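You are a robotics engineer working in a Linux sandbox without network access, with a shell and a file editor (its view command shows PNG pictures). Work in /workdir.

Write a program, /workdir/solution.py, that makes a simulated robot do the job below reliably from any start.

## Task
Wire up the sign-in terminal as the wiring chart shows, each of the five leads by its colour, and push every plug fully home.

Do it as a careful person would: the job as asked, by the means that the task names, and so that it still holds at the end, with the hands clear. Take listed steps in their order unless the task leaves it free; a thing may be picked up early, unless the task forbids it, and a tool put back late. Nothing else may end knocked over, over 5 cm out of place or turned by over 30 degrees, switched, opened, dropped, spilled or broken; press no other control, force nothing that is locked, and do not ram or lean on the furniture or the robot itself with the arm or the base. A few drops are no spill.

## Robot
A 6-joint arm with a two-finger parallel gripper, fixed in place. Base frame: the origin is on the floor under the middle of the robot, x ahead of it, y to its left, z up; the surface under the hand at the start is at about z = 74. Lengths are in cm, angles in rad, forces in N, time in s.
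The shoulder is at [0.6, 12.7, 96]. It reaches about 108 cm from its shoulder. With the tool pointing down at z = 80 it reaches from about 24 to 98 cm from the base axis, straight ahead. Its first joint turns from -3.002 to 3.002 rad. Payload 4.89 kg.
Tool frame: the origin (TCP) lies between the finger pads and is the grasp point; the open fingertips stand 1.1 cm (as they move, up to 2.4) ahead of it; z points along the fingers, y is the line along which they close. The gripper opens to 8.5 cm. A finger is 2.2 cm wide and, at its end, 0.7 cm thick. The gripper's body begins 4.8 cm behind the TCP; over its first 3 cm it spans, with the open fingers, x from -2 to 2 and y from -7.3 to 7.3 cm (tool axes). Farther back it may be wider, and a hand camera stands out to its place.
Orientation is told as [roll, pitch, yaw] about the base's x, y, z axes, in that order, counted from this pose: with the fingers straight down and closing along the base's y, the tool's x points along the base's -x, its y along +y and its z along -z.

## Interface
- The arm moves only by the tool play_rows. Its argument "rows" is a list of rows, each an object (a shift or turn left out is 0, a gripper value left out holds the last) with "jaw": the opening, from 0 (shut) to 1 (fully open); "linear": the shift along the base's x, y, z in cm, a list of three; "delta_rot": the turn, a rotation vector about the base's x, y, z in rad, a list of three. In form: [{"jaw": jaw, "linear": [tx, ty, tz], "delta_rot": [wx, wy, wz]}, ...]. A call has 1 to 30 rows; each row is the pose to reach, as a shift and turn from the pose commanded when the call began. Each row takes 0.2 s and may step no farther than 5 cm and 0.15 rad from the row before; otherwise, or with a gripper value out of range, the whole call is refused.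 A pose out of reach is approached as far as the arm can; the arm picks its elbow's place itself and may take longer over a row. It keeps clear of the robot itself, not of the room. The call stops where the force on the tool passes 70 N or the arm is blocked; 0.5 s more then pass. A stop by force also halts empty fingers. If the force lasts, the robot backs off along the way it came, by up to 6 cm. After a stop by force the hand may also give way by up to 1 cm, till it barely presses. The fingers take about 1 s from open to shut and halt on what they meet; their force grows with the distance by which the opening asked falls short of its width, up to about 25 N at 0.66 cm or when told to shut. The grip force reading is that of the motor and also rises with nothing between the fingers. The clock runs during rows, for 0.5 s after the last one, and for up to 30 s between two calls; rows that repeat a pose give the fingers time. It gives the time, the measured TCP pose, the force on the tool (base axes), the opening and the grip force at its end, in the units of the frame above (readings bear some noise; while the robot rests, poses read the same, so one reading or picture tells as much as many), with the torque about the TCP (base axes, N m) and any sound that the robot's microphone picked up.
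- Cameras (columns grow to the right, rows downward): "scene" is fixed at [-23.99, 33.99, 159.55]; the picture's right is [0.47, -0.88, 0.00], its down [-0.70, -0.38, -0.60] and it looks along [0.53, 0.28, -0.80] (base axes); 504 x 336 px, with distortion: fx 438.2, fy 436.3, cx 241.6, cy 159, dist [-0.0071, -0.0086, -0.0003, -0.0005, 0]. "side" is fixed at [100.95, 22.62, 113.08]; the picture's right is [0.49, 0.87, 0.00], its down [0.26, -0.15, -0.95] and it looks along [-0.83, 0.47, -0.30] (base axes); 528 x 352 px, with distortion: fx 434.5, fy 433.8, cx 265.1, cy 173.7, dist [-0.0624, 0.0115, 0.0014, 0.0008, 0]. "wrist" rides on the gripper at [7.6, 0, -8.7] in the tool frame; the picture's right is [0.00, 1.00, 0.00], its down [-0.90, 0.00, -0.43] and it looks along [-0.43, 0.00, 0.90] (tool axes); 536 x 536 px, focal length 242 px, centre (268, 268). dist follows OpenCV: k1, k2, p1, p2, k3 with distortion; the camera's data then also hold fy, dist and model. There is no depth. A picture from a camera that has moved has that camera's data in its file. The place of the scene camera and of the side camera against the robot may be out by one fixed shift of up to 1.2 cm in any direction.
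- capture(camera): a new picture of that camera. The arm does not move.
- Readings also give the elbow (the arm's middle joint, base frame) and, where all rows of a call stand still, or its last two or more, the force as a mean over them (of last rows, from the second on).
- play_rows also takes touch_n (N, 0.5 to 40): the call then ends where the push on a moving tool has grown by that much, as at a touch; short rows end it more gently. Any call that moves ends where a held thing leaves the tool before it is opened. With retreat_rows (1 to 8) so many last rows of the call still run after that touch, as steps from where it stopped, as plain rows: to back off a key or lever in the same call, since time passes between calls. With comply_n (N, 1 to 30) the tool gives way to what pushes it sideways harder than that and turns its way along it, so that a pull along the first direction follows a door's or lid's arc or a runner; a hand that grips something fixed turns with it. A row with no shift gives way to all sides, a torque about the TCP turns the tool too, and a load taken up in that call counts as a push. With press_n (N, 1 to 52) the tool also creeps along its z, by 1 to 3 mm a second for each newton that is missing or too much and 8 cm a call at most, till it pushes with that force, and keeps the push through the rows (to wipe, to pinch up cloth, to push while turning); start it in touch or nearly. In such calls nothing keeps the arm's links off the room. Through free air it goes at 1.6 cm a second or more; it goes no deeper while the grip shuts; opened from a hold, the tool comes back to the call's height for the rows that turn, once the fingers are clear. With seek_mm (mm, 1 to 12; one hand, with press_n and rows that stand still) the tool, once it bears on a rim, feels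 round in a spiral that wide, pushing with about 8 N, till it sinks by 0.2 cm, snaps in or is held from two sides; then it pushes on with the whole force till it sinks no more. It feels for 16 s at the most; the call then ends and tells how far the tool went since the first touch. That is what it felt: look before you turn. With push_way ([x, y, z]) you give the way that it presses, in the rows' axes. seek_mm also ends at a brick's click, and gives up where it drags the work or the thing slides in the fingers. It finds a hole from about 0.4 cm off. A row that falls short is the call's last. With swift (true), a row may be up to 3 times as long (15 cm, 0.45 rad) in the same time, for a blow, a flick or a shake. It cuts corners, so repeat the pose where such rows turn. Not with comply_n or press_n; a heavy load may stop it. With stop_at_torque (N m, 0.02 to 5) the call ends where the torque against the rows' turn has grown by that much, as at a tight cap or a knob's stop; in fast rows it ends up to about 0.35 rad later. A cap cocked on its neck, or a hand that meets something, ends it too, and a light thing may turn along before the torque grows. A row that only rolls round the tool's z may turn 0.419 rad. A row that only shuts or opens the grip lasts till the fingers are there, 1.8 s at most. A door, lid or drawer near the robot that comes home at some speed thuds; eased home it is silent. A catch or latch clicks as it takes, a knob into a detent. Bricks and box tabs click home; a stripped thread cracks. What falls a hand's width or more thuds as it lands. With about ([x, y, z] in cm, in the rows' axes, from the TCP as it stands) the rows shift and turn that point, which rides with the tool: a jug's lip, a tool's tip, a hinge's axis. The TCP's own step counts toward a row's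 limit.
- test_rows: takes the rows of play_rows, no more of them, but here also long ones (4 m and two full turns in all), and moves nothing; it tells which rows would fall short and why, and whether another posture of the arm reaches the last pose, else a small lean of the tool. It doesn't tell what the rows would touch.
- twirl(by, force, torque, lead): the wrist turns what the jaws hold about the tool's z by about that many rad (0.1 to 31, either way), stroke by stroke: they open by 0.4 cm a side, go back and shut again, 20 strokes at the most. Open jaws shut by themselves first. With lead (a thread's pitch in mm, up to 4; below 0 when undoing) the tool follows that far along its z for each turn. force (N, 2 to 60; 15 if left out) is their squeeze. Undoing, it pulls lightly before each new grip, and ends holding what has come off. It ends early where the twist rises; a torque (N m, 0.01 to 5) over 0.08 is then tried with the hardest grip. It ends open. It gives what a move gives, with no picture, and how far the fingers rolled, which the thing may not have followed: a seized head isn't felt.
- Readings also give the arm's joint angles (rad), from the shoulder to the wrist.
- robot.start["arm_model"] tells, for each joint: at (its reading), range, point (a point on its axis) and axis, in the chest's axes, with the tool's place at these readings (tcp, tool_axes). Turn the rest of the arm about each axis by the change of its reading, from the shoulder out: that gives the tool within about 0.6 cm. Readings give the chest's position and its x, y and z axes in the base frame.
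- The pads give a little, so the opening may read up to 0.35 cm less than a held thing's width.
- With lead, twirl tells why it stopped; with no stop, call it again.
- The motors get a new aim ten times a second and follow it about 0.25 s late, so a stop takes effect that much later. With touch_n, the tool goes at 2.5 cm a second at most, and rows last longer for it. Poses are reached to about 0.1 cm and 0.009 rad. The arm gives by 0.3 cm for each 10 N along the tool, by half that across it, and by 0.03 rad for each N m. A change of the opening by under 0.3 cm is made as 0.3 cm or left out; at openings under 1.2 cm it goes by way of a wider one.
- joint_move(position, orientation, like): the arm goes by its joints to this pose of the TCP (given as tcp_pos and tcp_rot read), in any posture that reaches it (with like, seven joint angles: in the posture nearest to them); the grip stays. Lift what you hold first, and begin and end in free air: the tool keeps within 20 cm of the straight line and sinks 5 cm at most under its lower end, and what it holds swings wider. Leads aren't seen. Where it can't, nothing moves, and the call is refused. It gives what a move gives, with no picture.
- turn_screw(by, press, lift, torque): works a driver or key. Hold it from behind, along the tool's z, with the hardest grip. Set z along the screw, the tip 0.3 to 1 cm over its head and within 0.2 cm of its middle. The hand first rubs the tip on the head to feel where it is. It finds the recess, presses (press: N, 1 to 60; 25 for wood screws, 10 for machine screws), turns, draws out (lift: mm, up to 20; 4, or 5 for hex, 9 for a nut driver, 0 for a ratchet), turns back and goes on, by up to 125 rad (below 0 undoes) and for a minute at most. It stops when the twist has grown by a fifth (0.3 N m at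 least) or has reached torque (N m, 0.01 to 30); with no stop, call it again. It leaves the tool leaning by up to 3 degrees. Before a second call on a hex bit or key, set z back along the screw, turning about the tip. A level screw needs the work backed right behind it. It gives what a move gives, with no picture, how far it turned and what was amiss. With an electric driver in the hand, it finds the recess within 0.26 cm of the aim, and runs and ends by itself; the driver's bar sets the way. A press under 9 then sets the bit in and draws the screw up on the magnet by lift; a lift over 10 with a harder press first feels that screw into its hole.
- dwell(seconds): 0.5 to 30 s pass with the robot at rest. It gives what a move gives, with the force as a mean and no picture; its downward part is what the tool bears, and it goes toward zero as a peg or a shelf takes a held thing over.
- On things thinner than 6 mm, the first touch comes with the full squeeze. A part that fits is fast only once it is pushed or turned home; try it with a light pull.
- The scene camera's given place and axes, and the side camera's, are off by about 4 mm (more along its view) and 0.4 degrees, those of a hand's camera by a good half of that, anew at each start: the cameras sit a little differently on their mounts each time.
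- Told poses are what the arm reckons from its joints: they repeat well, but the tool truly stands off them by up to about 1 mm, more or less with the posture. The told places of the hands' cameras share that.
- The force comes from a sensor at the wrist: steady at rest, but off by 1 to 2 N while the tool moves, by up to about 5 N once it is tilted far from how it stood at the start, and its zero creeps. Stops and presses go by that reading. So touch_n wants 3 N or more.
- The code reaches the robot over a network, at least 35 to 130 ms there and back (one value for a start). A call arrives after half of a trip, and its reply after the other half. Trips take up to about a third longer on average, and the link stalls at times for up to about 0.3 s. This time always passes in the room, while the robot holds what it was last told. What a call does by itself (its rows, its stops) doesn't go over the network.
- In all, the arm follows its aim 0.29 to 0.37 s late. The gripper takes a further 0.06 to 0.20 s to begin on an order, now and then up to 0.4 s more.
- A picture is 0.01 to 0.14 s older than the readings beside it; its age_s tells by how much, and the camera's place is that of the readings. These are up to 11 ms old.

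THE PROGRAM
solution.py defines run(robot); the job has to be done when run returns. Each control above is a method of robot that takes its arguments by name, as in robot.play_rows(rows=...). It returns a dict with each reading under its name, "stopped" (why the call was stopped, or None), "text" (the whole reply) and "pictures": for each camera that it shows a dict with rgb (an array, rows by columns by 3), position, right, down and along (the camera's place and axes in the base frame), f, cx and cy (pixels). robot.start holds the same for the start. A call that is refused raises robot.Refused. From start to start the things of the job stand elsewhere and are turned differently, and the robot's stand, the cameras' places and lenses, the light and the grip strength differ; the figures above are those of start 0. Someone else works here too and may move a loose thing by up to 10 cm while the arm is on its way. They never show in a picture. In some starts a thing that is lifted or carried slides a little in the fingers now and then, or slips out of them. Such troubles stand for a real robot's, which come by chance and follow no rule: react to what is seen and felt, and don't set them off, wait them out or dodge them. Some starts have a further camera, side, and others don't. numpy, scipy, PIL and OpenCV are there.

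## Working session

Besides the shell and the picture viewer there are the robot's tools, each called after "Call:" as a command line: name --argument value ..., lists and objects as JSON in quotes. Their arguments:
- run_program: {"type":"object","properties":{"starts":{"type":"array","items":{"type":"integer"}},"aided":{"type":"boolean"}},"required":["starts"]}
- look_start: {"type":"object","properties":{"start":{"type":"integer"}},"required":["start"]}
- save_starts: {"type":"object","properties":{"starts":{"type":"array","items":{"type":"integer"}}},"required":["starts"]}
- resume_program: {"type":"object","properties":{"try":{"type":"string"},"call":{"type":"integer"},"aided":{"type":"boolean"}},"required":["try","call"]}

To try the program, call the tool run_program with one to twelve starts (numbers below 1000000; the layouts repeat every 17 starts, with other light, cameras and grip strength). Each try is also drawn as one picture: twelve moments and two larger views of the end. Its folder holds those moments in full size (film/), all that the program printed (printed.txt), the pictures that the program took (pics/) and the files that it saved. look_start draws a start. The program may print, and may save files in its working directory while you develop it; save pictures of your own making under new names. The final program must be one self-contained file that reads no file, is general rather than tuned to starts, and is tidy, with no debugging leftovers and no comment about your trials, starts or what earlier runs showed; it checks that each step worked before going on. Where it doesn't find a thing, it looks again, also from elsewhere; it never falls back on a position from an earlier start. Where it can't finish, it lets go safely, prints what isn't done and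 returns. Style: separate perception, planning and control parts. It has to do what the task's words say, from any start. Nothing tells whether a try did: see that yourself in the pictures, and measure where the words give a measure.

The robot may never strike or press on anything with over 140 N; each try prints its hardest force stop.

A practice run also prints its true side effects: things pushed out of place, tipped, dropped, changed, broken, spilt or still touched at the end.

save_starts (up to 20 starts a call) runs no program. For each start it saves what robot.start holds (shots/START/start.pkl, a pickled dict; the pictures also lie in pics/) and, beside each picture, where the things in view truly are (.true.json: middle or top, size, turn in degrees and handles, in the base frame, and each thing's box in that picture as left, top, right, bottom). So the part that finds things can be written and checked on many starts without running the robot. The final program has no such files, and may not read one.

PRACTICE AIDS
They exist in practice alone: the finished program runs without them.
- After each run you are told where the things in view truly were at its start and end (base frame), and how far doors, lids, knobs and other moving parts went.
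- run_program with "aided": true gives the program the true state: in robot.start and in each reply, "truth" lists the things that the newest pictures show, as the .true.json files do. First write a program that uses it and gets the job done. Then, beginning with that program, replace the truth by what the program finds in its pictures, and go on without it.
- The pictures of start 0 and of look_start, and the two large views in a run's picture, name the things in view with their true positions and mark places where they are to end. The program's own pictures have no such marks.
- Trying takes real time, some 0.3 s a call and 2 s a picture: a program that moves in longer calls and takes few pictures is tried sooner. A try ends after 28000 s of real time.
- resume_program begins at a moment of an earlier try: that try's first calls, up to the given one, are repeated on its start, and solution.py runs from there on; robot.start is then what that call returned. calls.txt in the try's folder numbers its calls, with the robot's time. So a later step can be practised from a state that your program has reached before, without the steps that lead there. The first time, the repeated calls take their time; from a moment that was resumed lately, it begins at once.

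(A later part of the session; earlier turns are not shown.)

```bash
cd /workdir; cat src/p3_leads.py
```

```text
# ======================================================================================================================
# Perception: leads and plugs
# ======================================================================================================================

BLACK, UNKNOWN = class_of('black'), len(COLOURS) + 1
WORK_WIDTH, WORK_DEPTH = 116.0, 46.0

# How far a plug may be off a guess, along and about its own axes.
LYING_SPREAD = np.array([1.0, 1.0, 0.3, 0.15, 0.15, 0.5])
HELD_SPREAD = np.array([0.4, 0.1, 0.25, 0.03, 0.12, 0.03])
SEATED_SPREAD = np.array([0.5, 0.1, 0.1, 0.05, 0.05, 0.05])


class LeadView:
    """A view with the leads told from the table. A pixel's class is 0 for the table, class_of(colour) or UNKNOWN.

    The sure classes leave out the black that may be a shadow."""

    def __init__(self, view, station):
        self.view, row = view, station.row
        self.boxes, plugs_home = (view.silhouette([row.place(cuboid(*block.T)) for block in blocks], margin=2)
                                  for blocks in (station.boxes, station.plugs_home))
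        distance = row.distance(view.at_height(view.pixels, row.table))
        known = (view.unhidden > 0) & ~self.boxes & (distance < WORK_DEPTH) & (distance > -BOX_DEPTH)
        rgb = view.rgb / np.maximum(np.median(view.rgb[known] if known.any() else view.rgb[0], axis=0), 1)
        rgb = cv2.GaussianBlur(rgb.astype(np.float32), (0, 0), 0.6)
        pixel_size = (view.centre[2] - row.table) / view.focal
        size = int(3.2 / pixel_size) | 1

        self.paleness = 1.5 * rgb.min(2) - 0.5 * rgb.max(2)
        table = cv2.morphologyEx(np.where(known, cv2.blur(self.paleness, (3, 3)), np.float32(1.2)), cv2.MORPH_CLOSE,
                                 np.ones((size, size), np.uint8)).clip(0.2)
        contrast = known * (1 - self.paleness / table)
        brightness = rgb.max(2) / table

        self.classes = colour_classes(rgb / table[..., None], 0.16)
        self.classes[(colour_classes(rgb / table[..., None], 0.28) == 0) & (brightness < 0.68)] = BLACK
        self.classes[contrast < np.maximum(0.22, 0.48 * cv2.dilate(contrast, np.ones((5, 5), np.uint8)))] = 0
        self.classes[~known | plugs_home] = UNKNOWN

        colourless = (self.classes == 0) | (self.classes >= BLACK)
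        from_colour = cv2.distanceTransform(colourless.astype(np.uint8), cv2.DIST_L2, 3) * pixel_size
        too_dark_for_shadow = brightness < np.interp(from_colour, (0.1, 0.3, 1.0), (0.2, 0.4, 0.56))
        self.sure_classes = self.classes * ((self.classes != BLACK) | too_dark_for_shadow)

    def classes_at(self, points, sure=False):
        """The classes at a grid of points; UNKNOWN outside of the picture."""
        classes = self.sure_classes if sure else self.classes
        return UNKNOWN - self.view.sample(UNKNOWN - classes, points, cv2.INTER_NEAREST)

    def near_others(self, colour, radius):
        """The mask of the pixels within a radius of the leads of other colours."""
        others = ~np.isin(self.sure_classes, (0, class_of(colour), UNKNOWN))
        others = cv2.morphologyEx(others.astype(np.uint8), cv2.MORPH_OPEN, np.ones((2, 2), np.uint8))
        return cv2.distanceTransform(1 - others, cv2.DIST_L2, 3) <= radius


def share_of_views(lead_views, sheet, colours, sure=False):
    """For each cell of a sheet, which share of the views that see it show one of these colours there."""
    seen = np.array([lead_view.classes_at(sheet.points, sure) for lead_view in lead_views])
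    showing = np.isin(seen, [class_of(colour) for colour in colours])
    return (showing.sum(0) / np.maximum((seen != UNKNOWN).sum(0), 1)).astype(np.float32)


def level_sheet(row, centre, height, width, depth, cell):
    """A level sheet around a place, at a height over the table."""
    return Sheet.around(row.point(*row.coordinates(centre)[:2], height), row.right, -row.inward, width, depth, cell)


def mean_over(region):
    """The kernel that takes the mean over a mask."""
    return region / region.sum()


def best_places(sheet, layers, template, headings, least_score, spacing):
    """Slide and turn a template over the layers of a level sheet. Gives (score, place, heading), the best first.

    template(x, y) gives a kernel for each layer, from the distances along the heading and away from that line."""
    steps = np.arange(-round(3.5 / sheet.cell), round(3.5 / sheet.cell) + 1)
    offsets = sheet.point(*np.meshgrid(steps, steps)) - sheet.corner
    scores = []
    for heading in headings:
        kernels = template(offsets @ level(heading), np.abs(offsets @ level(heading + np.pi / 2)))
        scores.append(sum(cv2.filter2D(layer, -1, kernel.astype(np.float32), borderType=cv2.BORDER_CONSTANT)
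                          for layer, kernel in zip(layers, kernels)))
    best, turn = np.max(scores, axis=0), np.argmax(scores, axis=0)
    places = []
    while best.max() > least_score:
        row, column = np.unravel_index(best.argmax(), best.shape)
        places.append((best[row, column], sheet.point(column, row), headings[turn[row, column]]))
        cv2.circle(best, (int(column), int(row)), round(spacing / sheet.cell), 0, -1)
    return places


def spot_plugs(lead_views, sheet, colour, kind):
    """Rough poses of the plugs of a colour that lie on the table, the clearest first."""
    def template(x, y):
        past_end, past_side = np.abs(x) - BODY_LENGTH / 2, y - kind.width / 2
        body = (past_end < 0) & (past_side < 0)
        around = (past_end < 1) & (past_side < 0.8) & (y > 0.5) & ((past_end > 0.2) | (past_side > 0.3))
        in_line = (past_end > 0) & (past_end < 2) & (y < 0.25)
        return [mean_over(body) - 0.7 * mean_over(around) - 0.6 * np.sign(x) * mean_over(in_line)]

    places = best_places(sheet, [share_of_views(lead_views, sheet, [colour])], template,
                         np.radians(np.arange(-180, 180, 10)), 0.83, 3.2)
    return [Plug(colour, kind, place, attitude(heading, 0, 0), score) for score, place, heading in places]


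def spot_cable(lead_views, sheet, colour):
    """Places on a sheet where this lead's cable has room for the fingers beside it, as (score, place, heading)."""
    def template(x, y):
        beside = mean_over((np.abs(x) < 1.4) & (y > 0.65) & (y < 1.75))
        return [mean_over((np.abs(x) < 1.4) & (y < 0.16)), -1.5 * beside, -4 * beside]

    layers = [share_of_views(lead_views, sheet, [colour]) ** 2,
              *(share_of_views(lead_views, sheet, COLOURS, sure) for sure in (False, True))]
    return best_places(sheet, layers, template, np.radians(np.arange(0, 180, 10)), 0.3, 1.2)


def body_outline(view, plug):
    """Points in the plug's axes that, but for the rounding, make its body's outline; and its normals in the picture."""
    corners = cuboid((-1, 1), (-1, 1), (-1, 1)) * (plug.half_size - BODY_ROUNDING)
    pixels = view.project(plug.place(corners))
    hull = cv2.convexHull(pixels.astype(np.float32), returnPoints=False)[:, 0]
    normals = [level(heading)[:2] for heading in np.linspace(0, 2 * np.pi, 24, endpoint=False)]
    points = [corners[(pixels @ normal).argmax()] for normal in normals]
    for start, end in zip(hull, np.roll(hull, -1)):
        count = int(length(corners[end] - corners[start]) / 0.1)
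        normal = unit((pixels[end] - pixels[start])[::-1] * [1, -1])
        points += list(np.linspace(corners[start], corners[end], count + 2)[1:-1])
        normals += [normal * np.sign(normal @ (pixels[start] - pixels.mean(0)))] * count
    return np.array(points), np.array(normals)


def find_edges(lead_view, plug, reach, is_held):
    """Look for the edge of a plug's body within `reach` of its outline in a view.

    Gives a function that tells for a pose of the plug how far its outline is off the edges found, in cm."""
    view, (tip, boot) = lead_view.view, plug.ends
    points, normals = body_outline(view, plug)
    pixel_size = (plug.centre - view.centre) @ view.axes[:, 2] / view.focal
    outline = view.project(plug.place(points)) + normals * BODY_ROUNDING / pixel_size

    steps = np.arange(-reach / pixel_size - 0.75, reach / pixel_size + 0.76, 0.25)
    across = outline[:, None] + normals[:, None] * steps[:, None]
    profiles = map_coordinates(lead_view.paleness, across.T[::-1], order=1).T
    rises = profiles[:, 6:] - profiles[:, :-6]
    edges = outline + normals * steps[3:-3][(rises * (1 - 0.4 * (steps[3:-3] / steps[-1]) ** 2)).argmax(1), None]

    hidden = view.silhouette([*view.gripper, boot], margin=1)
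    if not is_held:
        hidden |= lead_view.boxes | view.silhouette([tip], margin=1)
        hidden |= lead_view.near_others(plug.colour, 0.2 / pixel_size)
    visible = map_coordinates(hidden.astype(np.uint8), outline.T[::-1], order=0, cval=1) == 0
    points, normals, edges, clear = points[visible], normals[visible], edges[visible], rises.max(1)[visible] > 0.04

    def errors(moved):
        beyond = ((view.project(moved.place(points)) - edges) * normals).sum(1) * pixel_size + BODY_ROUNDING
        return np.where(clear, beyond, 1)

    return errors


def fit_plug(lead_views, guess, spread, reaches=(0.5, 0.3, 0.2, 0.15), is_held=False):
    """Fit a plug to the edges in the views. Its support is the share of its outline that lies on an edge."""
    def moved(change):
        turn = Rotation.from_rotvec(change[3:]).as_matrix()
        return replace(guess, centre=guess.place(change[:3]), axes=guess.axes @ turn)

    def errors(change):
        return np.concatenate([measure(moved(change)) for measure in measures])

    def residuals(change):
        relative = errors(change) / (reach / 3)
        return np.concatenate([0.6 * np.sign(relative) * np.sqrt(np.log1p(relative ** 2)), change / spread])

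    best = np.zeros(6)
    for reach in reaches:
        measures = [find_edges(lead_view, moved(best), reach, is_held) for lead_view in lead_views]
        best = least_squares(residuals, best, x_scale=spread, max_nfev=15).x
    close = np.abs(errors(best)) < 0.09
    return replace(moved(best), support=close.sum() / max(len(close), 12))


def fit_lying_plug(lead_views, rough):
    """Fit a plug that lies flat or, if the views clearly say so, on its side."""
    flat = fit_plug(lead_views, rough, LYING_SPREAD)
    on_side = fit_plug(lead_views, flat.turned_over(), LYING_SPREAD)
    return on_side if on_side.support > flat.support + 0.1 else flat


def fit_seated_plug(lead_views, seated):
    """Fit the plug in a port. A round one may stand either way up."""
    guesses = [seated, replace(seated, on_side=True)] if seated.kind.is_round else [seated]
    return max((fit_plug(lead_views, guess, SEATED_SPREAD) for guess in guesses), key=lambda plug: plug.support)


def surroundings(lead_views, plug):
    """Whether another lead lies across a plug or its neck, and whether a cable lies where the fingers come down."""
    def steepness(lead_view):
        is_hidden = lead_view.classes_at(plug.centre[None, None])[0, 0] == UNKNOWN
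        return unit(lead_view.view.centre - plug.centre)[2] - is_hidden

    above = max(lead_views, key=steepness)
    end, side, high = plug.half_size
    x, y = np.meshgrid(np.arange(-5, 4, 0.05), np.arange(-2.5, 2.5, 0.05))
    layers = [plug.place(np.dstack([x, y, np.full_like(x, z)])) for z in (high, CABLE_RADIUS, CABLE_RADIUS - high)]
    top, neck, foot = (above.classes_at(points, sure=True) for points in layers)
    top = np.where(x < end, above.classes_at(layers[0]), top)
    body = above.view.silhouette([plug.body, *plug.ends], margin=3).astype(np.uint8)
    around = above.view.sample(body, layers[-1], cv2.INTER_NEAREST) == 0
    on_plug = (x > -end) & np.where(x < end, np.abs(y) < side - 0.15, (np.abs(y) < 0.2) & (x < end + 0.8))
    on_neck = (x > -end - 2.5) & (x < -end) & (np.abs(y) < 0.15)
    under_fingers = around & (x > -1.7) & (x < 1.0) & (np.abs(y) < side + 1.3)
    covered = any((((top == other) & on_plug).sum() > 40 or ((neck == other) & on_neck).sum() > 30)
                  and ((foot == other) & around).sum() > 120
                  for other in map(class_of, other_colours(plug.colour)))
    return covered, ((foot > 0) & (foot < UNKNOWN) & under_fingers).sum() > 60


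class Overview:
    """What lies on the table: the loose plugs, the course of the leads and the room between them."""

    def __init__(self, lead_views, station):
        def table_sheet(nearest, height):
            middle = station.row.point(0, -(nearest + WORK_DEPTH) / 2, 0)
            return level_sheet(station.row, middle, height, WORK_WIDTH, WORK_DEPTH - nearest, 0.15)

        self.lead_views, self.sheet = lead_views, table_sheet(2.5, CABLE_RADIUS)
        self.leads = {colour: share_of_views(lead_views, self.sheet, [colour], sure=True) > 0.3 for colour in COLOURS}
        self.plugs, plug_sheet = [], table_sheet(-4, BODY_HEIGHT / 2)
        for colour in COLOURS:
            if ports := station.open_ports(colour):
                guesses = spot_plugs(lead_views, plug_sheet, colour, ports[0].kind)[:len(ports)]
                self.plugs += [fit_plug(lead_views, guess, LYING_SPREAD / 2) for guess in guesses]
        self.is_complete = len(self.plugs) == len(station.open_ports())

    def plugs_of(self, colour):
        return [plug for plug in self.plugs if plug.colour == colour]

    def plugs_but(self, plug):
        return [other for other in self.plugs if other is not plug]

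    def lead_points(self, colour):
        """Points all along a lead, about 0.4 cm apart."""
        return np.unique((self.sheet.points[self.leads[colour]] / 0.4).round(), axis=0) * 0.4

    def along_lead(self, colour, end, places):
        """How far the places are from a lead's end, measured along the lead. Gaps in it count fourfold."""
        nodes = np.vstack([end, places, self.lead_points(colour)])[:, :2]
        spans = cdist(nodes, nodes) + 1e-6
        return dijkstra(np.maximum(spans, 4 * spans - 3), indices=0)[1:len(places) + 1]

    def room(self, colours, points):
        """How far the points are from the leads of these colours."""
        free = sum((self.leads[colour] for colour in colours), np.zeros(self.sheet.shape)) == 0
        distance = cv2.distanceTransform(free.astype(np.uint8), cv2.DIST_L2, 3) * self.sheet.cell
        return map_coordinates(np.minimum(distance, WORK_WIDTH), np.moveaxis(self.sheet.index(points), -1, 0)[::-1],
                               order=1, mode='nearest')
```

```bash
cd /workdir; cat src/p4_plan.py
```

```text
# ======================================================================================================================
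# Planning
# ======================================================================================================================

HOVER_HEIGHT = 6.0


class Arm:
    """The arm's kinematics, to tell which poses it reaches."""
    JOINT_MARGIN = 0.15

    def __init__(self, start):
        model, chest = start['arm_model'], np.array(start['chest axes'])
        turning = np.any(model['axis'], axis=1)
        self.points = start['chest position'] + np.array(model['point'])[turning] @ chest
        self.axes = unit(np.array(model['axis'])[turning] @ chest)
        self.play = (np.array(model['range']).T - model['at']).T[turning] + (self.JOINT_MARGIN, -self.JOINT_MARGIN)
        self.start = Pose.of(start)

    def azimuth(self, position):
        x, y, _ = position - self.points[0]
        return np.arctan2(y, x)

    def turned_to(self, position, heading, lean=0.0, roll=0.0):
        """A pose with that turn of the heading which lies in the range of the wrist."""
        return Pose(position, nearest_turn(heading, self.azimuth(position) - 0.2), lean, roll)

    def forward(self, changes):
        """The tool's position and axes and the Jacobian, with the joints turned by so much from the start."""
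        rotation, shift, points, axes = np.eye(3), np.zeros(3), [], []
        turns = Rotation.from_rotvec(self.axes * changes[:, None]).as_matrix()
        for point, axis, turn in zip(self.points, self.axes, turns):
            points.append(rotation @ point + shift)
            axes.append(rotation @ axis)
            rotation, shift = rotation @ turn, shift + rotation @ (point - turn @ point)
        position = rotation @ self.start.position + shift
        return position, rotation @ self.start.axes, np.hstack([np.cross(axes, position - points), axes]).T

    def reaches(self, pose):
        swing = self.azimuth(pose.position) - self.azimuth(self.start.position)
        changes = np.array([swing, 0, 0, 0, 0, swing - pose.heading + self.start.heading])
        for _ in range(25):
            position, axes, jacobian = self.forward(changes)
            error = np.concatenate([pose.position - position, Rotation.from_matrix(pose.axes @ axes.T).as_rotvec()])
            if np.abs(error).max() < 0.003:
                return np.all((changes > self.play[:, 0]) & (changes < self.play[:, 1]))
            step = np.linalg.lstsq(jacobian, error, rcond=1e-5)[0]
            changes += step / max(1, np.abs(step).max() / 0.4)
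        return False

    def within_reach(self, pose):
        """The pose, drawn in toward the base if the arm does not reach that far."""
        poses = (pose.shifted(-distance * level(self.azimuth(pose.position))) for distance in range(0, 24, 2))
        return next(filter(self.reaches, poses), pose)


@lru_cache(None)
def gripper_cloud(opening):
    """Points all over the gripper and its camera, in the tool frame."""
    camera = CAMERA_IN_TOOL + cuboid((-2.5, 2.5), (-3, 3), (-3, 1.5))
    return np.concatenate([np.linspace(first, second, 7) for part in (*gripper_parts(opening), camera)
                           for first, second in itertools.combinations(part, 2)])


def gripper_at(pose, opening):
    return pose.to_base(gripper_cloud(round(opening, 1)))


@dataclass(frozen=True)
class Grip:
    """Where the fingers shut, and how far they are open when they come down."""
    pose: Pose
    opening: float


class PosePlanner:
    """Finds poses in which the gripper takes and places plugs and cables without meeting anything else."""
    LOW_GRIP, HIGH_GRIP = 0.12, 0.45  # the fingertips' height over the table; the high one passes over a cable
    PAD_SETBACK = 0.7
    CABLE_OPENING, RELEASE_OPENING = 1.6, 3.0
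    CARRY_HEIGHT, STAND_OFF = 5.0, 9.0
    TOPPLE_ROLL = 0.9

    def __init__(self, arm, station):
        self.arm, self.station, self.row = arm, station, station.row

    def is_clear(self, pose, opening, plugs=()):
        """Whether the gripper can come straight down to this pose."""
        cloud = gripper_at(pose, opening)
        return (all(self.station.clearance(cloud + lift * UP) > 0.15 for lift in (0, 1, 2, 3))
                and all(plug.clearance(cloud) > 0.1 for plug in plugs)
                and self.arm.reaches(pose) and self.arm.reaches(pose.shifted(HOVER_HEIGHT * UP)))

    def above_table(self, pose, opening, height):
        """The pose, raised until no part of the gripper is lower than this over the table while the fingers shut."""
        lowest = min(gripper_at(pose, width)[:, 2].min() for width in (opening, 1.0))
        return pose.shifted(max(self.row.table + height - lowest, 0) * UP)

    def pose_for(self, held, front):
        """The pose that has the held plug level, pointing into the boxes, with the front of its body at a place."""
        lean = np.arctan2(held.axes[2, 0], -held.axes[0, 0])
        return self.arm.turned_to(front, self.row.heading, lean).placing(held.front, front)

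    def stand_off(self, held, port):
        """The pose in which the held plug waits in front of its port."""
        return self.pose_for(held, port.position - self.STAND_OFF * self.row.inward
                             + (self.CARRY_HEIGHT - PORT_HEIGHT) * UP)

    def home_pose(self, held, port):
        """The pose in which the held plug is fully home, or None if the gripper does not get there."""
        pose = self.pose_for(held, port.position)
        room = block_clearance(self.station.boxes, self.row.coordinates(gripper_at(pose, held.width + 0.8)))
        return pose if room > 0.05 and pose.lean < 0.75 and self.arm.reaches(pose) else None

    def resting_pose(self, held, port, overview):
        """A pose that lays the held plug down in the open in front of its port; askew if it has to tip over."""
        right = self.row.coordinates(port.position)[0]
        places = self.row.place(cuboid(right - np.sign(right) * np.arange(10), range(-20, -9), [held.height / 2 + 0.1]))
        place = places[np.minimum(overview.room(other_colours(port.colour), places), 3).argmax()]
        upright = self.pose_for(held, place + BODY_LENGTH / 2 * self.row.inward)
        for roll in () if held.fits_port else (-self.TOPPLE_ROLL, self.TOPPLE_ROLL):
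            askew = replace(upright, roll=roll).placing(held.centre, place)
            askew = self.above_table(askew, self.RELEASE_OPENING, self.HIGH_GRIP)
            if self.is_clear(askew, self.RELEASE_OPENING):
                return askew
        return self.above_table(upright, self.RELEASE_OPENING, self.LOW_GRIP)

    def grip_at(self, plug, lean, gap, height):
        """A grip on a plug's body that leans toward its tip, with a gap on either side and a height over the table."""
        opening = plug.width + 2 * gap
        pad_end = plug.place([BODY_LENGTH / 2 - self.PAD_SETBACK - PAD_HALF_WIDTH * np.cos(lean), 0,
                              self.LOW_GRIP - plug.height / 2 + PAD_HALF_WIDTH * np.sin(lean)])
        pose = self.arm.turned_to(pad_end, plug.heading, lean + plug.rise).placing(fingertip(plug.width) * UP, pad_end)
        return Grip(self.above_table(pose, opening, height), opening)

    def plug_grip(self, plug, port, cable_beside, others):
        """A grip with which a loose plug can be taken and put into the port, or None."""
        leans = (0.22, 0.33, 0.45, 0.55) if cable_beside else (0.33, 0.22, 0.45, 0.55, 0.62)
        for lean, gap in itertools.product(leans, (0.6, 0.35)):
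            grip = self.grip_at(plug, lean, gap, self.HIGH_GRIP if cable_beside else self.LOW_GRIP)
            if self.is_clear(grip.pose, grip.opening, others) and self.home_pose(plug.held_at(grip.pose), port):
                return grip
        return None

    def seated_grip(self, plug):
        """A grip on a plug that stands in its port, wide enough for one that is askew; or None."""
        grips = (self.grip_at(plug, lean, 0.9, 0) for lean in (0.33, 0.45, 0.55, 0.62))
        return next((grip for grip in grips if self.is_clear(grip.pose, grip.opening)), None)

    def cable_grip(self, place, heading, end, plugs):
        """A grip on a cable that runs along this heading, facing the lead's end if it can; or None."""
        heading += np.pi * (level(heading) @ (end - place) < 0)
        for turn, tilt, lean in itertools.product((0, np.pi), (0, 0.15), (0, 0.15)):
            roll = tilt * np.sign(level(heading + turn + np.pi / 2) @ self.row.inward)
            pose = self.arm.turned_to(place, heading + turn, lean, roll).placing(fingertip(1.0) * UP, place - 1.3 * UP)
            pose = self.above_table(pose, 1.0, 0.0)
            if self.is_clear(pose, self.CABLE_OPENING, plugs):
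                return Grip(pose, self.CABLE_OPENING)
        return None


class DrawPlanner:
    """Plans how to draw a plug into the open by its cable, from near the boxes or from under other leads.

    Each place on the cable is weighed with each of the SHIFTS, so arrays run over the places, then over the shifts."""
    SHIFTS = np.array([distance * level(step * np.pi / 12) for distance in (7, 11, 16, 22) for step in range(24)])

    def __init__(self, poses):
        self.poses, self.station, self.row = poses, poses.station, poses.row
        self.random = np.random.default_rng(0)
        self.places_tried = []

    def lead_end(self, overview, colour):
        """The best guess at a plug that is not in sight: the part of its lead farthest from the other end; or None."""
        points = overview.lead_points(colour)
        if not len(points):
            return None
        other_end, *_ = (*(plug.centre for plug in overview.plugs_of(colour)),
                         *(port.position for port in self.station.filled_ports(colour)),
                         points[cdist(points, points).sum(1).argmin()])
        along = overview.along_lead(colour, other_end, points)
        return points[np.where(along < 1.5 * CABLE_LENGTH, along, -along).argmax()]

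    def place_on_lead(self, overview, colour, end):
        """Some place on a lead, a short way from its end."""
        points = overview.lead_points(colour)
        points = points[np.abs(length(points - end) - 13) < 8]
        return self.random.choice(points) if len(points) else end

    def landings(self, end, places, spans):
        """Where the lead's end comes to lie, trailing behind the fingers by its span of cable."""
        landings = end
        for share in np.linspace(0, 1, 16):
            rope = landings - places - share * self.SHIFTS
            landings = landings - unit(rope) * np.maximum(length(rope) - spans, 0)[..., None]
        return landings

    def grip_costs(self, scores, places, spans, colour, overview):
        """Low for a place that is clearly seen, near the plug, apart from other leads and not tried before."""
        tried = sum(length((places - place)[..., :2]) < 2 for place in self.places_tried)
        bundled = overview.room(other_colours(colour), places) < 0.6
        return 5 * (1 - scores) + 0.15 * spans + 3 * bundled + 1.5 * tried

    def way_costs(self, places, landings, overview):
        """Low for a short way that keeps off the wired leads and takes the plug out from under them."""
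        goals = places + self.SHIFTS
        hooks_wired, stays_under = (overview.room(self.station.wired, np.linspace(start, goals, 16)).min(0) < 1.2
                                    for start in (np.broadcast_to(places, goals.shape), landings))
        return 0.04 * length(self.SHIFTS) + 8 * hooks_wired + 3 * stays_under

    def landing_costs(self, end, landings, goals, colour, overview):
        """Low where the plug ends in a new place, off the boxes and the other leads, and points toward the ports."""
        distance = self.row.distance(landings)
        return (np.maximum(6 - length(landings - end), 0)
                + np.maximum(10 - distance, 0) + 0.3 * np.maximum(distance - 24, 0)
                - np.minimum(overview.room(other_colours(colour), landings), 3.5)
                + 5 * np.maximum(0.1 - unit(landings - goals) @ self.row.inward, 0))

    def allowed(self, places, along, colour):
        """Which shifts stay in the work area and do not strain a plug that is in its port."""
        goals = places + self.SHIFTS
        right, inward, _ = np.moveaxis(self.row.coordinates(goals), -1, 0)
        allowed = (inward < -8) & (inward > -32) & (np.abs(right) < 42)
        for port in self.station.filled_ports(colour):
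            slack = np.maximum(CABLE_LENGTH - 1.15 * along, length(places - port.position) - 1)
            allowed &= length(goals - port.position) < slack
        return allowed

    def plan(self, spots, end, colour, overview):
        """The grip at one of the spots on the cable and the pose to let go at, or None."""
        spots = [spot for spot in spots if length(spot[1] - end) > 4]
        if not spots:
            return None
        scores, places, headings = (np.array(column)[:, None] for column in zip(*spots))
        along = overview.along_lead(colour, end, places[:, 0])[:, None]
        spans = np.minimum(along, 1.25 * length(places - end))
        landings, goals = self.landings(end, places, spans), places + self.SHIFTS
        costs = (self.grip_costs(scores, places, spans, colour, overview) + self.way_costs(places, landings, overview)
                 + self.landing_costs(end, landings, goals, colour, overview))
        costs += self.random.uniform(0, 0.4, costs.shape)
        costs[~self.allowed(places, along, colour)] = np.inf
        for spot in costs.min(1).argsort():
            grip = self.poses.cable_grip(places[spot, 0], headings[spot, 0], end, overview.plugs)
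            for shift in costs[spot].argsort()[:10] if grip else ():
                before, after = end - places[spot, 0], landings[spot, shift] - goals[spot, shift]
                turn = np.clip(np.arctan2(np.cross(before, after)[2], before @ after), -1.2, 1.2)
                goal = replace(grip.pose.shifted(self.SHIFTS[shift]), heading=grip.pose.heading + turn)
                if np.isfinite(costs[spot, shift]) and self.poses.is_clear(goal, grip.opening):
                    return grip, goal
        return None

    def record(self, place):
        self.places_tried.append(place)


class Action(Enum):
    CONNECT, DRAW = range(2)


@dataclass(frozen=True)
class Task:
    """A port and its loose plug (None if it is not in sight), to connect or first to draw into the open."""
    action: Action
    port: Port
    plug: Plug


class TaskPlanner:
    """Chooses what to do next. It keeps count of what has been tried on each lead since it last got a plug in."""

    def __init__(self, poses):
        self.poses, self.station, self.row = poses, poses.station, poses.row
        self.attempts = {colour: [] for colour in COLOURS}

    def record(self, task):
        colour = task.port.colour
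        self.attempts[colour] = [] if task.port.filled else [*self.attempts[colour], task.action]

    def grip_for(self, plug, port, lead_views, others):
        """A grip on a loose plug, or None if it is to be drawn into the open first."""
        covered, cable_beside = surroundings(lead_views, plug)
        if (covered and self.attempts[plug.colour].count(Action.DRAW) < 4) or abs(plug.rise) > 0.4:
            return None
        return self.poses.plug_grip(plug, port, cable_beside, others)

    def lies_free(self, plug, port, overview):
        """Whether a plug can be picked, without lifting a wired lead that may then be carried along."""
        attempts, points = self.attempts[plug.colour], overview.lead_points(plug.colour)
        behind = points[(length(points - plug.centre) < 9) & ((points - plug.centre) @ plug.axes[:, 0] < 0)]
        under_wired = np.any(overview.room(self.station.wired, behind) < 0.4)
        if (under_wired and attempts.count(Action.DRAW) < 2) or attempts[-2:] == [Action.CONNECT] * 2:
            return False
        return self.grip_for(plug, port, overview.lead_views, overview.plugs_but(plug)) is not None

    def options(self, colour, overview):
        """The tasks that are open for a lead, each with its cost.

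        A begun lead comes first, then the one nearest the boxes, before others hang over it; a stubborn one waits."""
        ports = self.station.open_ports(colour)
        plugs = sorted(overview.plugs_of(colour), key=lambda plug: plug.centre @ self.row.right)
        distances = [self.row.distance(plug.centre) for plug in plugs]
        cost = 0.5 * np.mean(distances or [20]) if len(ports) == 2 else -10
        cost += 5 * max(len(self.attempts[colour]) - 2, 0)
        if len(plugs) < len(ports):
            yield cost + 10, Task(Action.DRAW, ports[0], None)
            if plugs and plugs[0].axes[:, 0] @ self.row.right > 0:
                ports.reverse()
        for plug, port, distance in zip(plugs, ports, distances):
            if self.lies_free(plug, port, overview):
                other_ends = [other.centre for other in plugs if other is not plug]
                stretch = length(other_ends[0] - port.position) if other_ends else 36
                yield cost + 0.5 * max(32 - stretch, 0) - 0.02 * stretch, Task(Action.CONNECT, port, plug)
            else:
                yield cost + (-2 if distance < 5.5 else 3), Task(Action.DRAW, port, plug)

    def next_task(self, overview):
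        options = (option for colour in COLOURS for option in self.options(colour, overview))
        return min(options, key=lambda option: option[0])[1]
```

```bash
cd /workdir; cat src/p2_survey.py
```

```text
# ======================================================================================================================
# Perception: pictures and the hand camera's calibration
# ======================================================================================================================

@dataclass(frozen=True)
class Sheet:
    """A grid on a plane, as a picture shows it: the first cell's place, the ways across and down, the cell size."""
    corner: np.ndarray
    across: np.ndarray
    down: np.ndarray
    shape: tuple
    cell: float

    @classmethod
    def around(cls, centre, across, down, width, height, cell):
        return cls(centre - across * width / 2 - down * height / 2, across, down,
                   (round(height / cell) + 1, round(width / cell) + 1), cell)

    def point(self, column, row):
        return self.corner + self.cell * (np.multiply.outer(column, self.across) + np.multiply.outer(row, self.down))

    def index(self, points):
        return (np.asarray(points) - self.corner) @ np.array([self.across, self.down]).T / self.cell

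    @cached_property
    def points(self):
        return self.point(*np.meshgrid(np.arange(self.shape[1]), np.arange(self.shape[0])))


class View:
    """A picture with its pinhole camera. `mount` corrects the camera's told place and axes."""

    def __init__(self, shot, mount=np.zeros(6), tool=None, opening=FULL_OPENING):
        told = np.array([shot['right'], shot['down'], shot['along']]).T
        self.shot, self.tool, self.opening = shot, tool, opening
        self.rgb = np.asarray(shot['rgb'])
        self.centre = shot['position'] + told @ mount[:3]
        self.axes = told @ Rotation.from_rotvec(mount[3:]).as_matrix()
        self.focal, self.middle = shot['f'], np.array([shot['cx'], shot['cy']]) - 0.5

    def remounted(self, mount):
        return View(self.shot, mount, self.tool, self.opening)

    def project(self, points):
        local = (np.asarray(points) - self.centre) @ self.axes
        return self.middle + self.focal * local[..., :2] / np.maximum(local[..., 2:], 0.3)

    def rays(self, pixels):
        slope = (np.asarray(pixels, float) - self.middle) / self.focal
        return unit(np.concatenate([slope, np.ones_like(slope[..., :1])], -1) @ self.axes.T)

    def at_height(self, pixels, height):
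        """Where the pixels' rays meet a level plane; far away for rays that do not."""
        rays = self.rays(pixels)
        return self.centre + rays * (self.centre[2] - height) / np.maximum(-rays[..., 2:], 1e-3)

    def sample(self, image, points, interpolation=cv2.INTER_LINEAR):
        """The values of an image of this view at a grid of points, 0 outside of the picture."""
        return cv2.remap(image, self.project(points).astype(np.float32), None, interpolation)

    def silhouette(self, parts, margin=0):
        """The mask of convex parts, each given by its corners."""
        mask = np.zeros(self.rgb.shape[:2], np.uint8)
        for corners in parts:
            cv2.fillConvexPoly(mask, cv2.convexHull(self.project(corners).round().astype(np.int32)), 1)
        return cv2.dilate(mask, np.ones((2 * margin + 1,) * 2, np.uint8)) > 0

    @cached_property
    def pixels(self):
        return np.stack(np.meshgrid(np.arange(self.rgb.shape[1]), np.arange(self.rgb.shape[0])), -1)

    @cached_property
    def grey(self):
        return self.rgb.astype(np.float32).mean(2)

    @cached_property
    def gripper(self):
        return [self.tool.to_base(part) for part in gripper_parts(self.opening)]

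    @cached_property
    def unhidden(self):
        """1 where the gripper is not in the way."""
        return (~self.silhouette(self.gripper, margin=5)).astype(np.uint8)

    @cached_property
    def features(self):
        large = cv2.resize(self.grey.astype(np.uint8), None, fx=2, fy=2, interpolation=cv2.INTER_CUBIC)
        mask = cv2.resize(self.unhidden, None, fx=2, fy=2, interpolation=cv2.INTER_NEAREST)
        points, descriptors = cv2.SIFT_create(1500, contrastThreshold=0.02).detectAndCompute(large, mask)
        return np.array([point.pt for point in points]).reshape(-1, 2) / 2 - 0.375, descriptors


def match_features(first, second):
    """The pixels of the two views that show the same spots."""
    (points_a, descriptors_a), (points_b, descriptors_b) = first.features, second.features
    pairs = []
    if min(len(points_a), len(points_b)) >= 2:
        pairs = [(best.queryIdx, best.trainIdx) for best, other in
                 cv2.BFMatcher().knnMatch(descriptors_a, descriptors_b, k=2) if best.distance < 0.7 * other.distance]
    pairs = np.array(pairs, int).reshape(-1, 2)
    return points_a[pairs[:, 0]], points_b[pairs[:, 1]]


def epipolar_errors(first, second, pixels_a, pixels_b):
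    """By how many pixels the rays through matched pixels miss each other."""
    rays_a, rays_b, base = first.rays(pixels_a), second.rays(pixels_b), second.centre - first.centre
    normal_a, normal_b = np.cross(base, rays_a), np.cross(base, rays_b)
    return first.focal * (normal_a * rays_b).sum(1) / np.sqrt((normal_a ** 2).sum(1) + (normal_b ** 2).sum(1))


def calibrate_mount(views):
    """The correction of the camera's mount that makes the views agree best, or None if they do not fix it."""
    matches = []
    for i, j in itertools.combinations(range(len(views)), 2):
        if length(views[i].centre - views[j].centre) > 3:
            pixels_a, pixels_b = match_features(views[i], views[j])
            plausible = np.abs(epipolar_errors(views[i], views[j], pixels_a, pixels_b)) < 8
            matches.append((i, j, pixels_a[plausible], pixels_b[plausible]))

    def errors(mount):
        cameras = [view.remounted(mount) for view in views]
        return np.concatenate([epipolar_errors(cameras[i], cameras[j], a, b) for i, j, a, b in matches])

    if sum(len(match[2]) for match in matches) < 300:
        return None
    rough = least_squares(errors, np.zeros(6), loss='soft_l1', x_scale='jac').x
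    fit = least_squares(errors, rough, loss='cauchy', f_scale=0.3, x_scale='jac')
    return fit.x if np.median(np.abs(fit.fun)) < 0.5 and np.abs(fit.x[:3]).max() < 1.2 else None


def meeting_point(centres, rays, weights):
    """The point nearest to several rays."""
    across = (np.eye(3) - rays[:, :, None] * rays[:, None, :]) * np.asarray(weights)[:, None, None]
    return np.linalg.solve(across.sum(0), np.einsum('nij,nj->i', across, centres))


# ======================================================================================================================
# Perception: lettering, ports and the wiring chart
# ======================================================================================================================

LETTER_WIDTHS = {' ': 0.278, 'I': 0.278, '-': 0.333, 'M': 0.833, 'W': 0.944, **dict.fromkeys('FLT', 0.611),
                 **dict.fromkeys('EPSVXY', 0.667), **dict.fromkeys('ABCDHKNRU', 0.722), **dict.fromkeys('GO', 0.778)}
DRAWING_SIZE = 60


@lru_cache(None)
def draw_text(text):
    """Centred lines of bold sans-serif capitals, white on black, with DRAWING_SIZE pixels to the em."""
    lines = text.split('\n')
    spans = [sum(LETTER_WIDTHS[letter] for letter in line) for line in lines]
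    width, height = max(spans) + 0.5, 1.08 * len(lines) + 0.1
    canvas = np.zeros((round(height * DRAWING_SIZE), round(width * DRAWING_SIZE)), np.uint8)
    for number, (line, span) in enumerate(zip(lines, spans)):
        left = (width - span) / 2
        for letter in line:
            glyph = cv2.putText(np.zeros((160, 160), np.uint8), letter, (10, 130), cv2.FONT_HERSHEY_SIMPLEX, 5, 1)
            strokes = np.argwhere(glyph).astype(float)
            if len(strokes):
                strokes = (strokes - (strokes.min(0) + strokes.max(0)) / 2) / np.maximum(np.ptp(strokes, axis=0), 1)
                extent = (0.58, LETTER_WIDTHS[letter] - (0.15 if letter in 'ATVWXY' else 0.24))
                middle = (0.59 + 1.08 * number, left + LETTER_WIDTHS[letter] / 2)
                canvas[tuple(((strokes * extent + middle) * DRAWING_SIZE).round().astype(int).T)] = 1
            left += LETTER_WIDTHS[letter]
    return cv2.dilate(canvas, cv2.getStructuringElement(cv2.MORPH_ELLIPSE, (9, 9))).astype(np.float32)


def text_patterns(text, smallest, largest, cell):
    """The text at type sizes from smallest to largest."""
    sizes = np.geomspace(smallest, largest, round(np.log(largest / smallest) / 0.04) + 1)
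    return [cv2.GaussianBlur(cv2.resize(draw_text(text), None, fx=scale, fy=scale, interpolation=cv2.INTER_AREA),
                             (0, 0), 0.8) for scale in sizes / cell / DRAWING_SIZE]


def socket_patterns(kind, cell):
    """A socket with its bright rim, as it looks on a light, a grey and a black front."""
    x, y = np.abs(np.meshgrid(np.arange(-25, 26) * cell, np.arange(-19, 20) * cell))
    half_width, half_height = np.array(kind.socket) / 2
    outside = np.hypot(x, y) - half_width if kind.is_round else np.maximum(x - half_width, y - half_height)
    hole, with_rim = (np.clip(0.5 - (outside - rim) / cell, 0, 1) for rim in (0, 0.08))
    return [cv2.GaussianBlur((front * (1 - with_rim) + with_rim - hole).astype(np.float32), (0, 0), 0.06 / cell)
            for front in (1.2, 0.5, 0.1)]


def best_match(image, seen, patterns, either_sign=True):
    """The best correlation of a pattern with the seen part of an image, and the column and row of its middle."""
    best = (0.0, 0.0, 0.0)
    for pattern in patterns:
        if pattern.shape[0] + 2 > image.shape[0] or pattern.shape[1] + 2 > image.shape[1]:
            continue
        scores = cv2.matchTemplate(image, pattern, cv2.TM_CCOEFF_NORMED)
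        whole = cv2.erode(seen, np.ones(pattern.shape, np.uint8), anchor=(0, 0))[:scores.shape[0], :scores.shape[1]]
        scores = (np.abs(scores) if either_sign else scores) * whole
        row, column = np.add(np.unravel_index(scores[1:-1, 1:-1].argmax(), scores[1:-1, 1:-1].shape), 1)
        if scores[row, column] > best[0]:
            offsets = [np.clip((after - before) / (2 * max(2 * peak - before - after, 1e-6)), -0.5, 0.5)
                       for before, peak, after in (scores[row, column - 1:column + 2], scores[row - 1:row + 2, column])]
            best = (scores[row, column], column + offsets[0] + (pattern.shape[1] - 1) / 2,
                    row + offsets[1] + (pattern.shape[0] - 1) / 2)
    return best


def sight(view, sheet, patterns, either_sign=True):
    """The best match on a sheet as one view shows it: its score and its place."""
    seen = view.sample(view.unhidden, sheet.points, cv2.INTER_NEAREST)
    score, column, row = best_match(view.sample(view.grey, sheet.points), seen, patterns, either_sign)
    return score, sheet.point(column, row)


def locate(views, sheet, patterns, slack, least_score, either_sign=True):
    """Triangulate a pattern that lies parallel to a sheet and near it. Gives its place (or None) and its score."""
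    sightings = [(view.centre, *sight(view, sheet, patterns, either_sign)) for view in views]
    sightings = [sighting for sighting in sightings if sighting[1] > least_score]
    if len(sightings) < 2:
        return None, 0.0
    centres, scores, places = (np.array(column) for column in zip(*sightings))
    rays, weights = unit(places - centres), scores ** 4 / ((places - centres) ** 2).sum(1)
    best = np.zeros(len(rays), bool)
    for pair in map(list, itertools.combinations(range(len(rays)), 2)):
        if rays[pair[0]] @ rays[pair[1]] < 0.985:
            point = meeting_point(centres[pair], rays[pair], weights[pair])
            agree = length(np.cross(rays, point - centres)) < slack
            near = abs((point - sheet.corner) @ np.cross(sheet.across, sheet.down)) < 10 * slack
            if near and agree[pair].all() and weights[agree].sum() > weights[best].sum():
                best = agree
    if not best.any():
        return None, 0.0
    return meeting_point(centres[best], rays[best], weights[best]), np.sort(scores[best])[-2:].mean()


def class_of(colour):
    return 1 + COLOURS.index(colour)


def colour_classes(rgb, least_saturation):
    """For each pixel of a white-balanced image, the class_of its hue; 0 where it is not colourful."""
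    hue, saturation, value = cv2.split(cv2.cvtColor(rgb.astype(np.float32), cv2.COLOR_RGB2HSV))
    classes = np.zeros(hue.shape, np.uint8)
    colourful = (saturation > least_saturation) & (saturation * value > 0.07)
    for colour, (middle, play) in HUES.items():
        classes[colourful & (np.abs((hue - middle + 180) % 360 - 180) < play)] = class_of(colour)
    return classes


def colourful_spot(view):
    """Roughly where a fixed camera sees the leads on the table, or None."""
    classes = colour_classes(view.rgb / np.median(view.rgb, axis=(0, 1)), 0.4)
    patches = [view.pixels[classes == class_of(colour)] for colour in HUES]
    spots = [np.median(view.at_height(patch, ROUGH_TABLE_HEIGHT), axis=0) for patch in patches if len(patch) > 20]
    return np.median(spots, axis=0) if spots else None


def find_terminal(view):
    """A rough Row from the title on the terminal's top, or None."""
    def search(centre, headings, width, height, cell):
        patterns = text_patterns(TERMINAL_TITLE, 2.13, 2.13, cell)
        sheets = [Sheet.around(centre, level(heading - np.pi / 2), -level(heading), width, height, cell)
                  for heading in headings]
        return sorted(((*sight(view, sheet, patterns, either_sign=False), heading)
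                       for sheet, heading in zip(sheets, headings)), key=lambda hit: -hit[0])

    middle = view.at_height(view.middle * [1, 0.7], ROUGH_TABLE_HEIGHT + TERMINAL_HEIGHT)
    rough = search(middle, np.radians(np.arange(-180, 180, 2)), 100, 100, 0.22)[:8]
    score, place, heading = max((search(place, heading + np.radians(np.arange(-3, 3.1, 0.5)), 25, 7, 0.15)[0]
                                 for _, place, heading in rough), key=lambda hit: hit[0])
    if score < 0.58:
        return None
    return Row(place - TITLE_SETBACK * level(heading) - TERMINAL_HEIGHT * UP, heading)


def find_sockets(views, row, guesses):
    """The places of sockets of one kind near the guesses (None for one that is not found), and that kind."""
    def search(guess, kind):
        nearest = sorted(views, key=lambda view: length(view.centre - guess))[:4]
        sheet = Sheet.around(guess, row.right, -UP, 3.6, 2.8, 0.04)
        return locate(nearest, sheet, socket_patterns(kind, sheet.cell), 0.12, 0.45, either_sign=False)

    finds = {kind: [search(guess, kind) for guess in guesses] for kind in KINDS}
    kind = max(KINDS, key=lambda kind: sum(score for _, score in finds[kind]))
    return [place for place, _ in finds[kind]], kind


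def find_station(views, row, wiring):
    """The Station with the two ports of each chart line, or None unless all of them are found."""
    front = Sheet.around(row.point(0, 0, LABEL_HEIGHT), row.right, -UP, 2 * TERMINAL_HALF_WIDTH + 3, 4, 0.07)
    tops = Sheet.around(row.point(0, 4, TERMINAL_HEIGHT), row.right, -row.inward, 110, 14, 0.1)
    high_views = [view for view in views if view.centre[2] > row.table + 18]
    marks = {}
    for label, _, device in wiring:
        marks[label], _ = locate(views, front, text_patterns(label, 0.85, 1.2, front.cell), 0.2, 0.65)
        marks[device], _ = locate(high_views, tops, text_patterns(device.replace(' ', '\n'), 0.8, 2.3, tops.cell),
                                  0.3, 0.68)
    if any(mark is None for mark in marks.values()):
        return None
    _, depth, height = np.median(row.coordinates([marks[label] for label, _, _ in wiring]), axis=0)
    row = Row(row.point(0, depth, height - LABEL_HEIGHT), row.heading)
    ports = []
    for label, colour, device in wiring:
        spots = row.coordinates([marks[label], marks[device]])
        places, kind = find_sockets(views, row, [row.point(right, 0, PORT_HEIGHT) for right, _, _ in spots])
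        ports += [Port(name, place, kind, max(spot[2], TERMINAL_HEIGHT), colour)
                  for name, place, spot in zip((label, device), places, spots)]
    if any(port.position is None for port in ports):
        return None
    right, depth, height = row.coordinates([port.position for port in ports]).T
    slope, offset = np.polyfit(right, depth, 1)
    if np.diff(np.sort(right)).min() < 2 or np.ptp(depth - slope * right) > 0.4 or np.ptp(height) > 0.4:
        return None
    row = Row(row.point(0, offset, np.median(height) - PORT_HEIGHT), row.heading + np.arctan(slope))
    return Station(row, [ports[index] for index in right.argsort()])


def find_chart(views, row):
    """A sheet on the upright board behind the terminal, or None."""
    points = []
    for first, second in itertools.combinations(views, 2):
        pixels_a, pixels_b = match_features(first, second)
        good = np.abs(epipolar_errors(first, second, pixels_a, pixels_b)) < 0.8
        pairs = np.stack([first.rays(pixels_a[good]), second.rays(pixels_b[good])], 1)
        points += [meeting_point(np.array([first.centre, second.centre]), rays, (1, 1))
                   for rays in pairs if rays[0] @ rays[1] < 0.995]
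    points = np.array(points).reshape(-1, 3)
    right, depth, height = row.coordinates(points).T
    points = points[(np.abs(right) < 50) & (depth > 0) & (depth < 45) & (height > 8.5) & (height < 40)]
    if len(points) < 20:
        return None
    corners = points[np.random.default_rng(0).integers(len(points), size=(3, 200))]
    normals = np.cross(corners[1] - corners[0], corners[2] - corners[0])
    on_board = max((np.abs((points - corner) @ unit(normal)) < 0.4 for corner, normal in zip(corners[0], normals)
                    if length(normal) > 1), key=np.sum)
    middle = points[on_board].mean(0)
    normal = np.linalg.svd(points[on_board] - middle, full_matrices=False)[2][2]
    normal *= np.sign(normal @ row.inward)
    across = unit(np.cross(normal, UP))
    return Sheet.around(middle, across, np.cross(normal, across), 60, 36, 0.12)


def find_bars(view, sheet):
    """The chart's bar of each of the COLOURS as its left end and its right end, or None unless all are found."""
    rgb = view.sample(view.rgb, sheet.points).astype(np.float32)
    seen = view.sample(view.unhidden, sheet.points, cv2.INTER_NEAREST)
    rows, columns = sheet.shape
    rgb /= np.maximum(np.median(rgb[rows // 3:-rows // 3, columns // 3:-columns // 3], axis=(0, 1)), 1)
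    classes = colour_classes(rgb, 0.24)
    paper = cv2.morphologyEx(rgb.max(2), cv2.MORPH_CLOSE, np.ones((round(1.5 / sheet.cell), 1), np.uint8))
    classes[(classes == 0) & (rgb.max(2) < 0.6 * paper)] = class_of('black')
    bars = []
    for colour in COLOURS:
        long_runs = cv2.morphologyEx((classes == class_of(colour)) * seen, cv2.MORPH_OPEN,
                                     np.ones((1, round(5 / sheet.cell)), np.uint8))
        _, _, boxes, middles = cv2.connectedComponentsWithStats(long_runs)
        if len(boxes) < 2:
            return None
        largest = 1 + boxes[1:, cv2.CC_STAT_AREA].argmax()
        left, _, width, _, _ = boxes[largest]
        bars.append([sheet.point(column, middles[largest, 1]) for column in (left, left + width)])
    return np.array(bars)


def read_chart(view, sheet):
    """The chart's lines as (terminal label, colour, device name), or None if this view does not show them clearly."""
    def read_column(words, bar_ends, side, width):
        boxes = [Sheet.around(end + side * width / 2 * sheet.across, sheet.across, sheet.down, width + 2, 4.2,
                              sheet.cell) for end in bar_ends]
        scores = np.array([[sight(view, box, text_patterns(word, 1.4, 2.6, sheet.cell))[0] for word in words]
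                           for box in boxes])
        rows, chosen = linear_sum_assignment(-scores)
        return [words[index] for index in chosen] if scores[rows, chosen].min() > 0.55 else None

    bars = find_bars(view, sheet)
    if bars is None:
        return None
    labels, devices = read_column(TERMINAL_LABELS, bars[:, 0], -1, 11), read_column(DEVICE_NAMES, bars[:, 1], 1, 15)
    return list(zip(labels, COLOURS, devices)) if labels and devices else None


def read_wiring(views, row):
    """The chart's lines from the first view that shows them clearly, or None."""
    sheet = find_chart(views, row)
    return sheet and next(filter(None, (read_chart(view, sheet) for view in views)), None)
```

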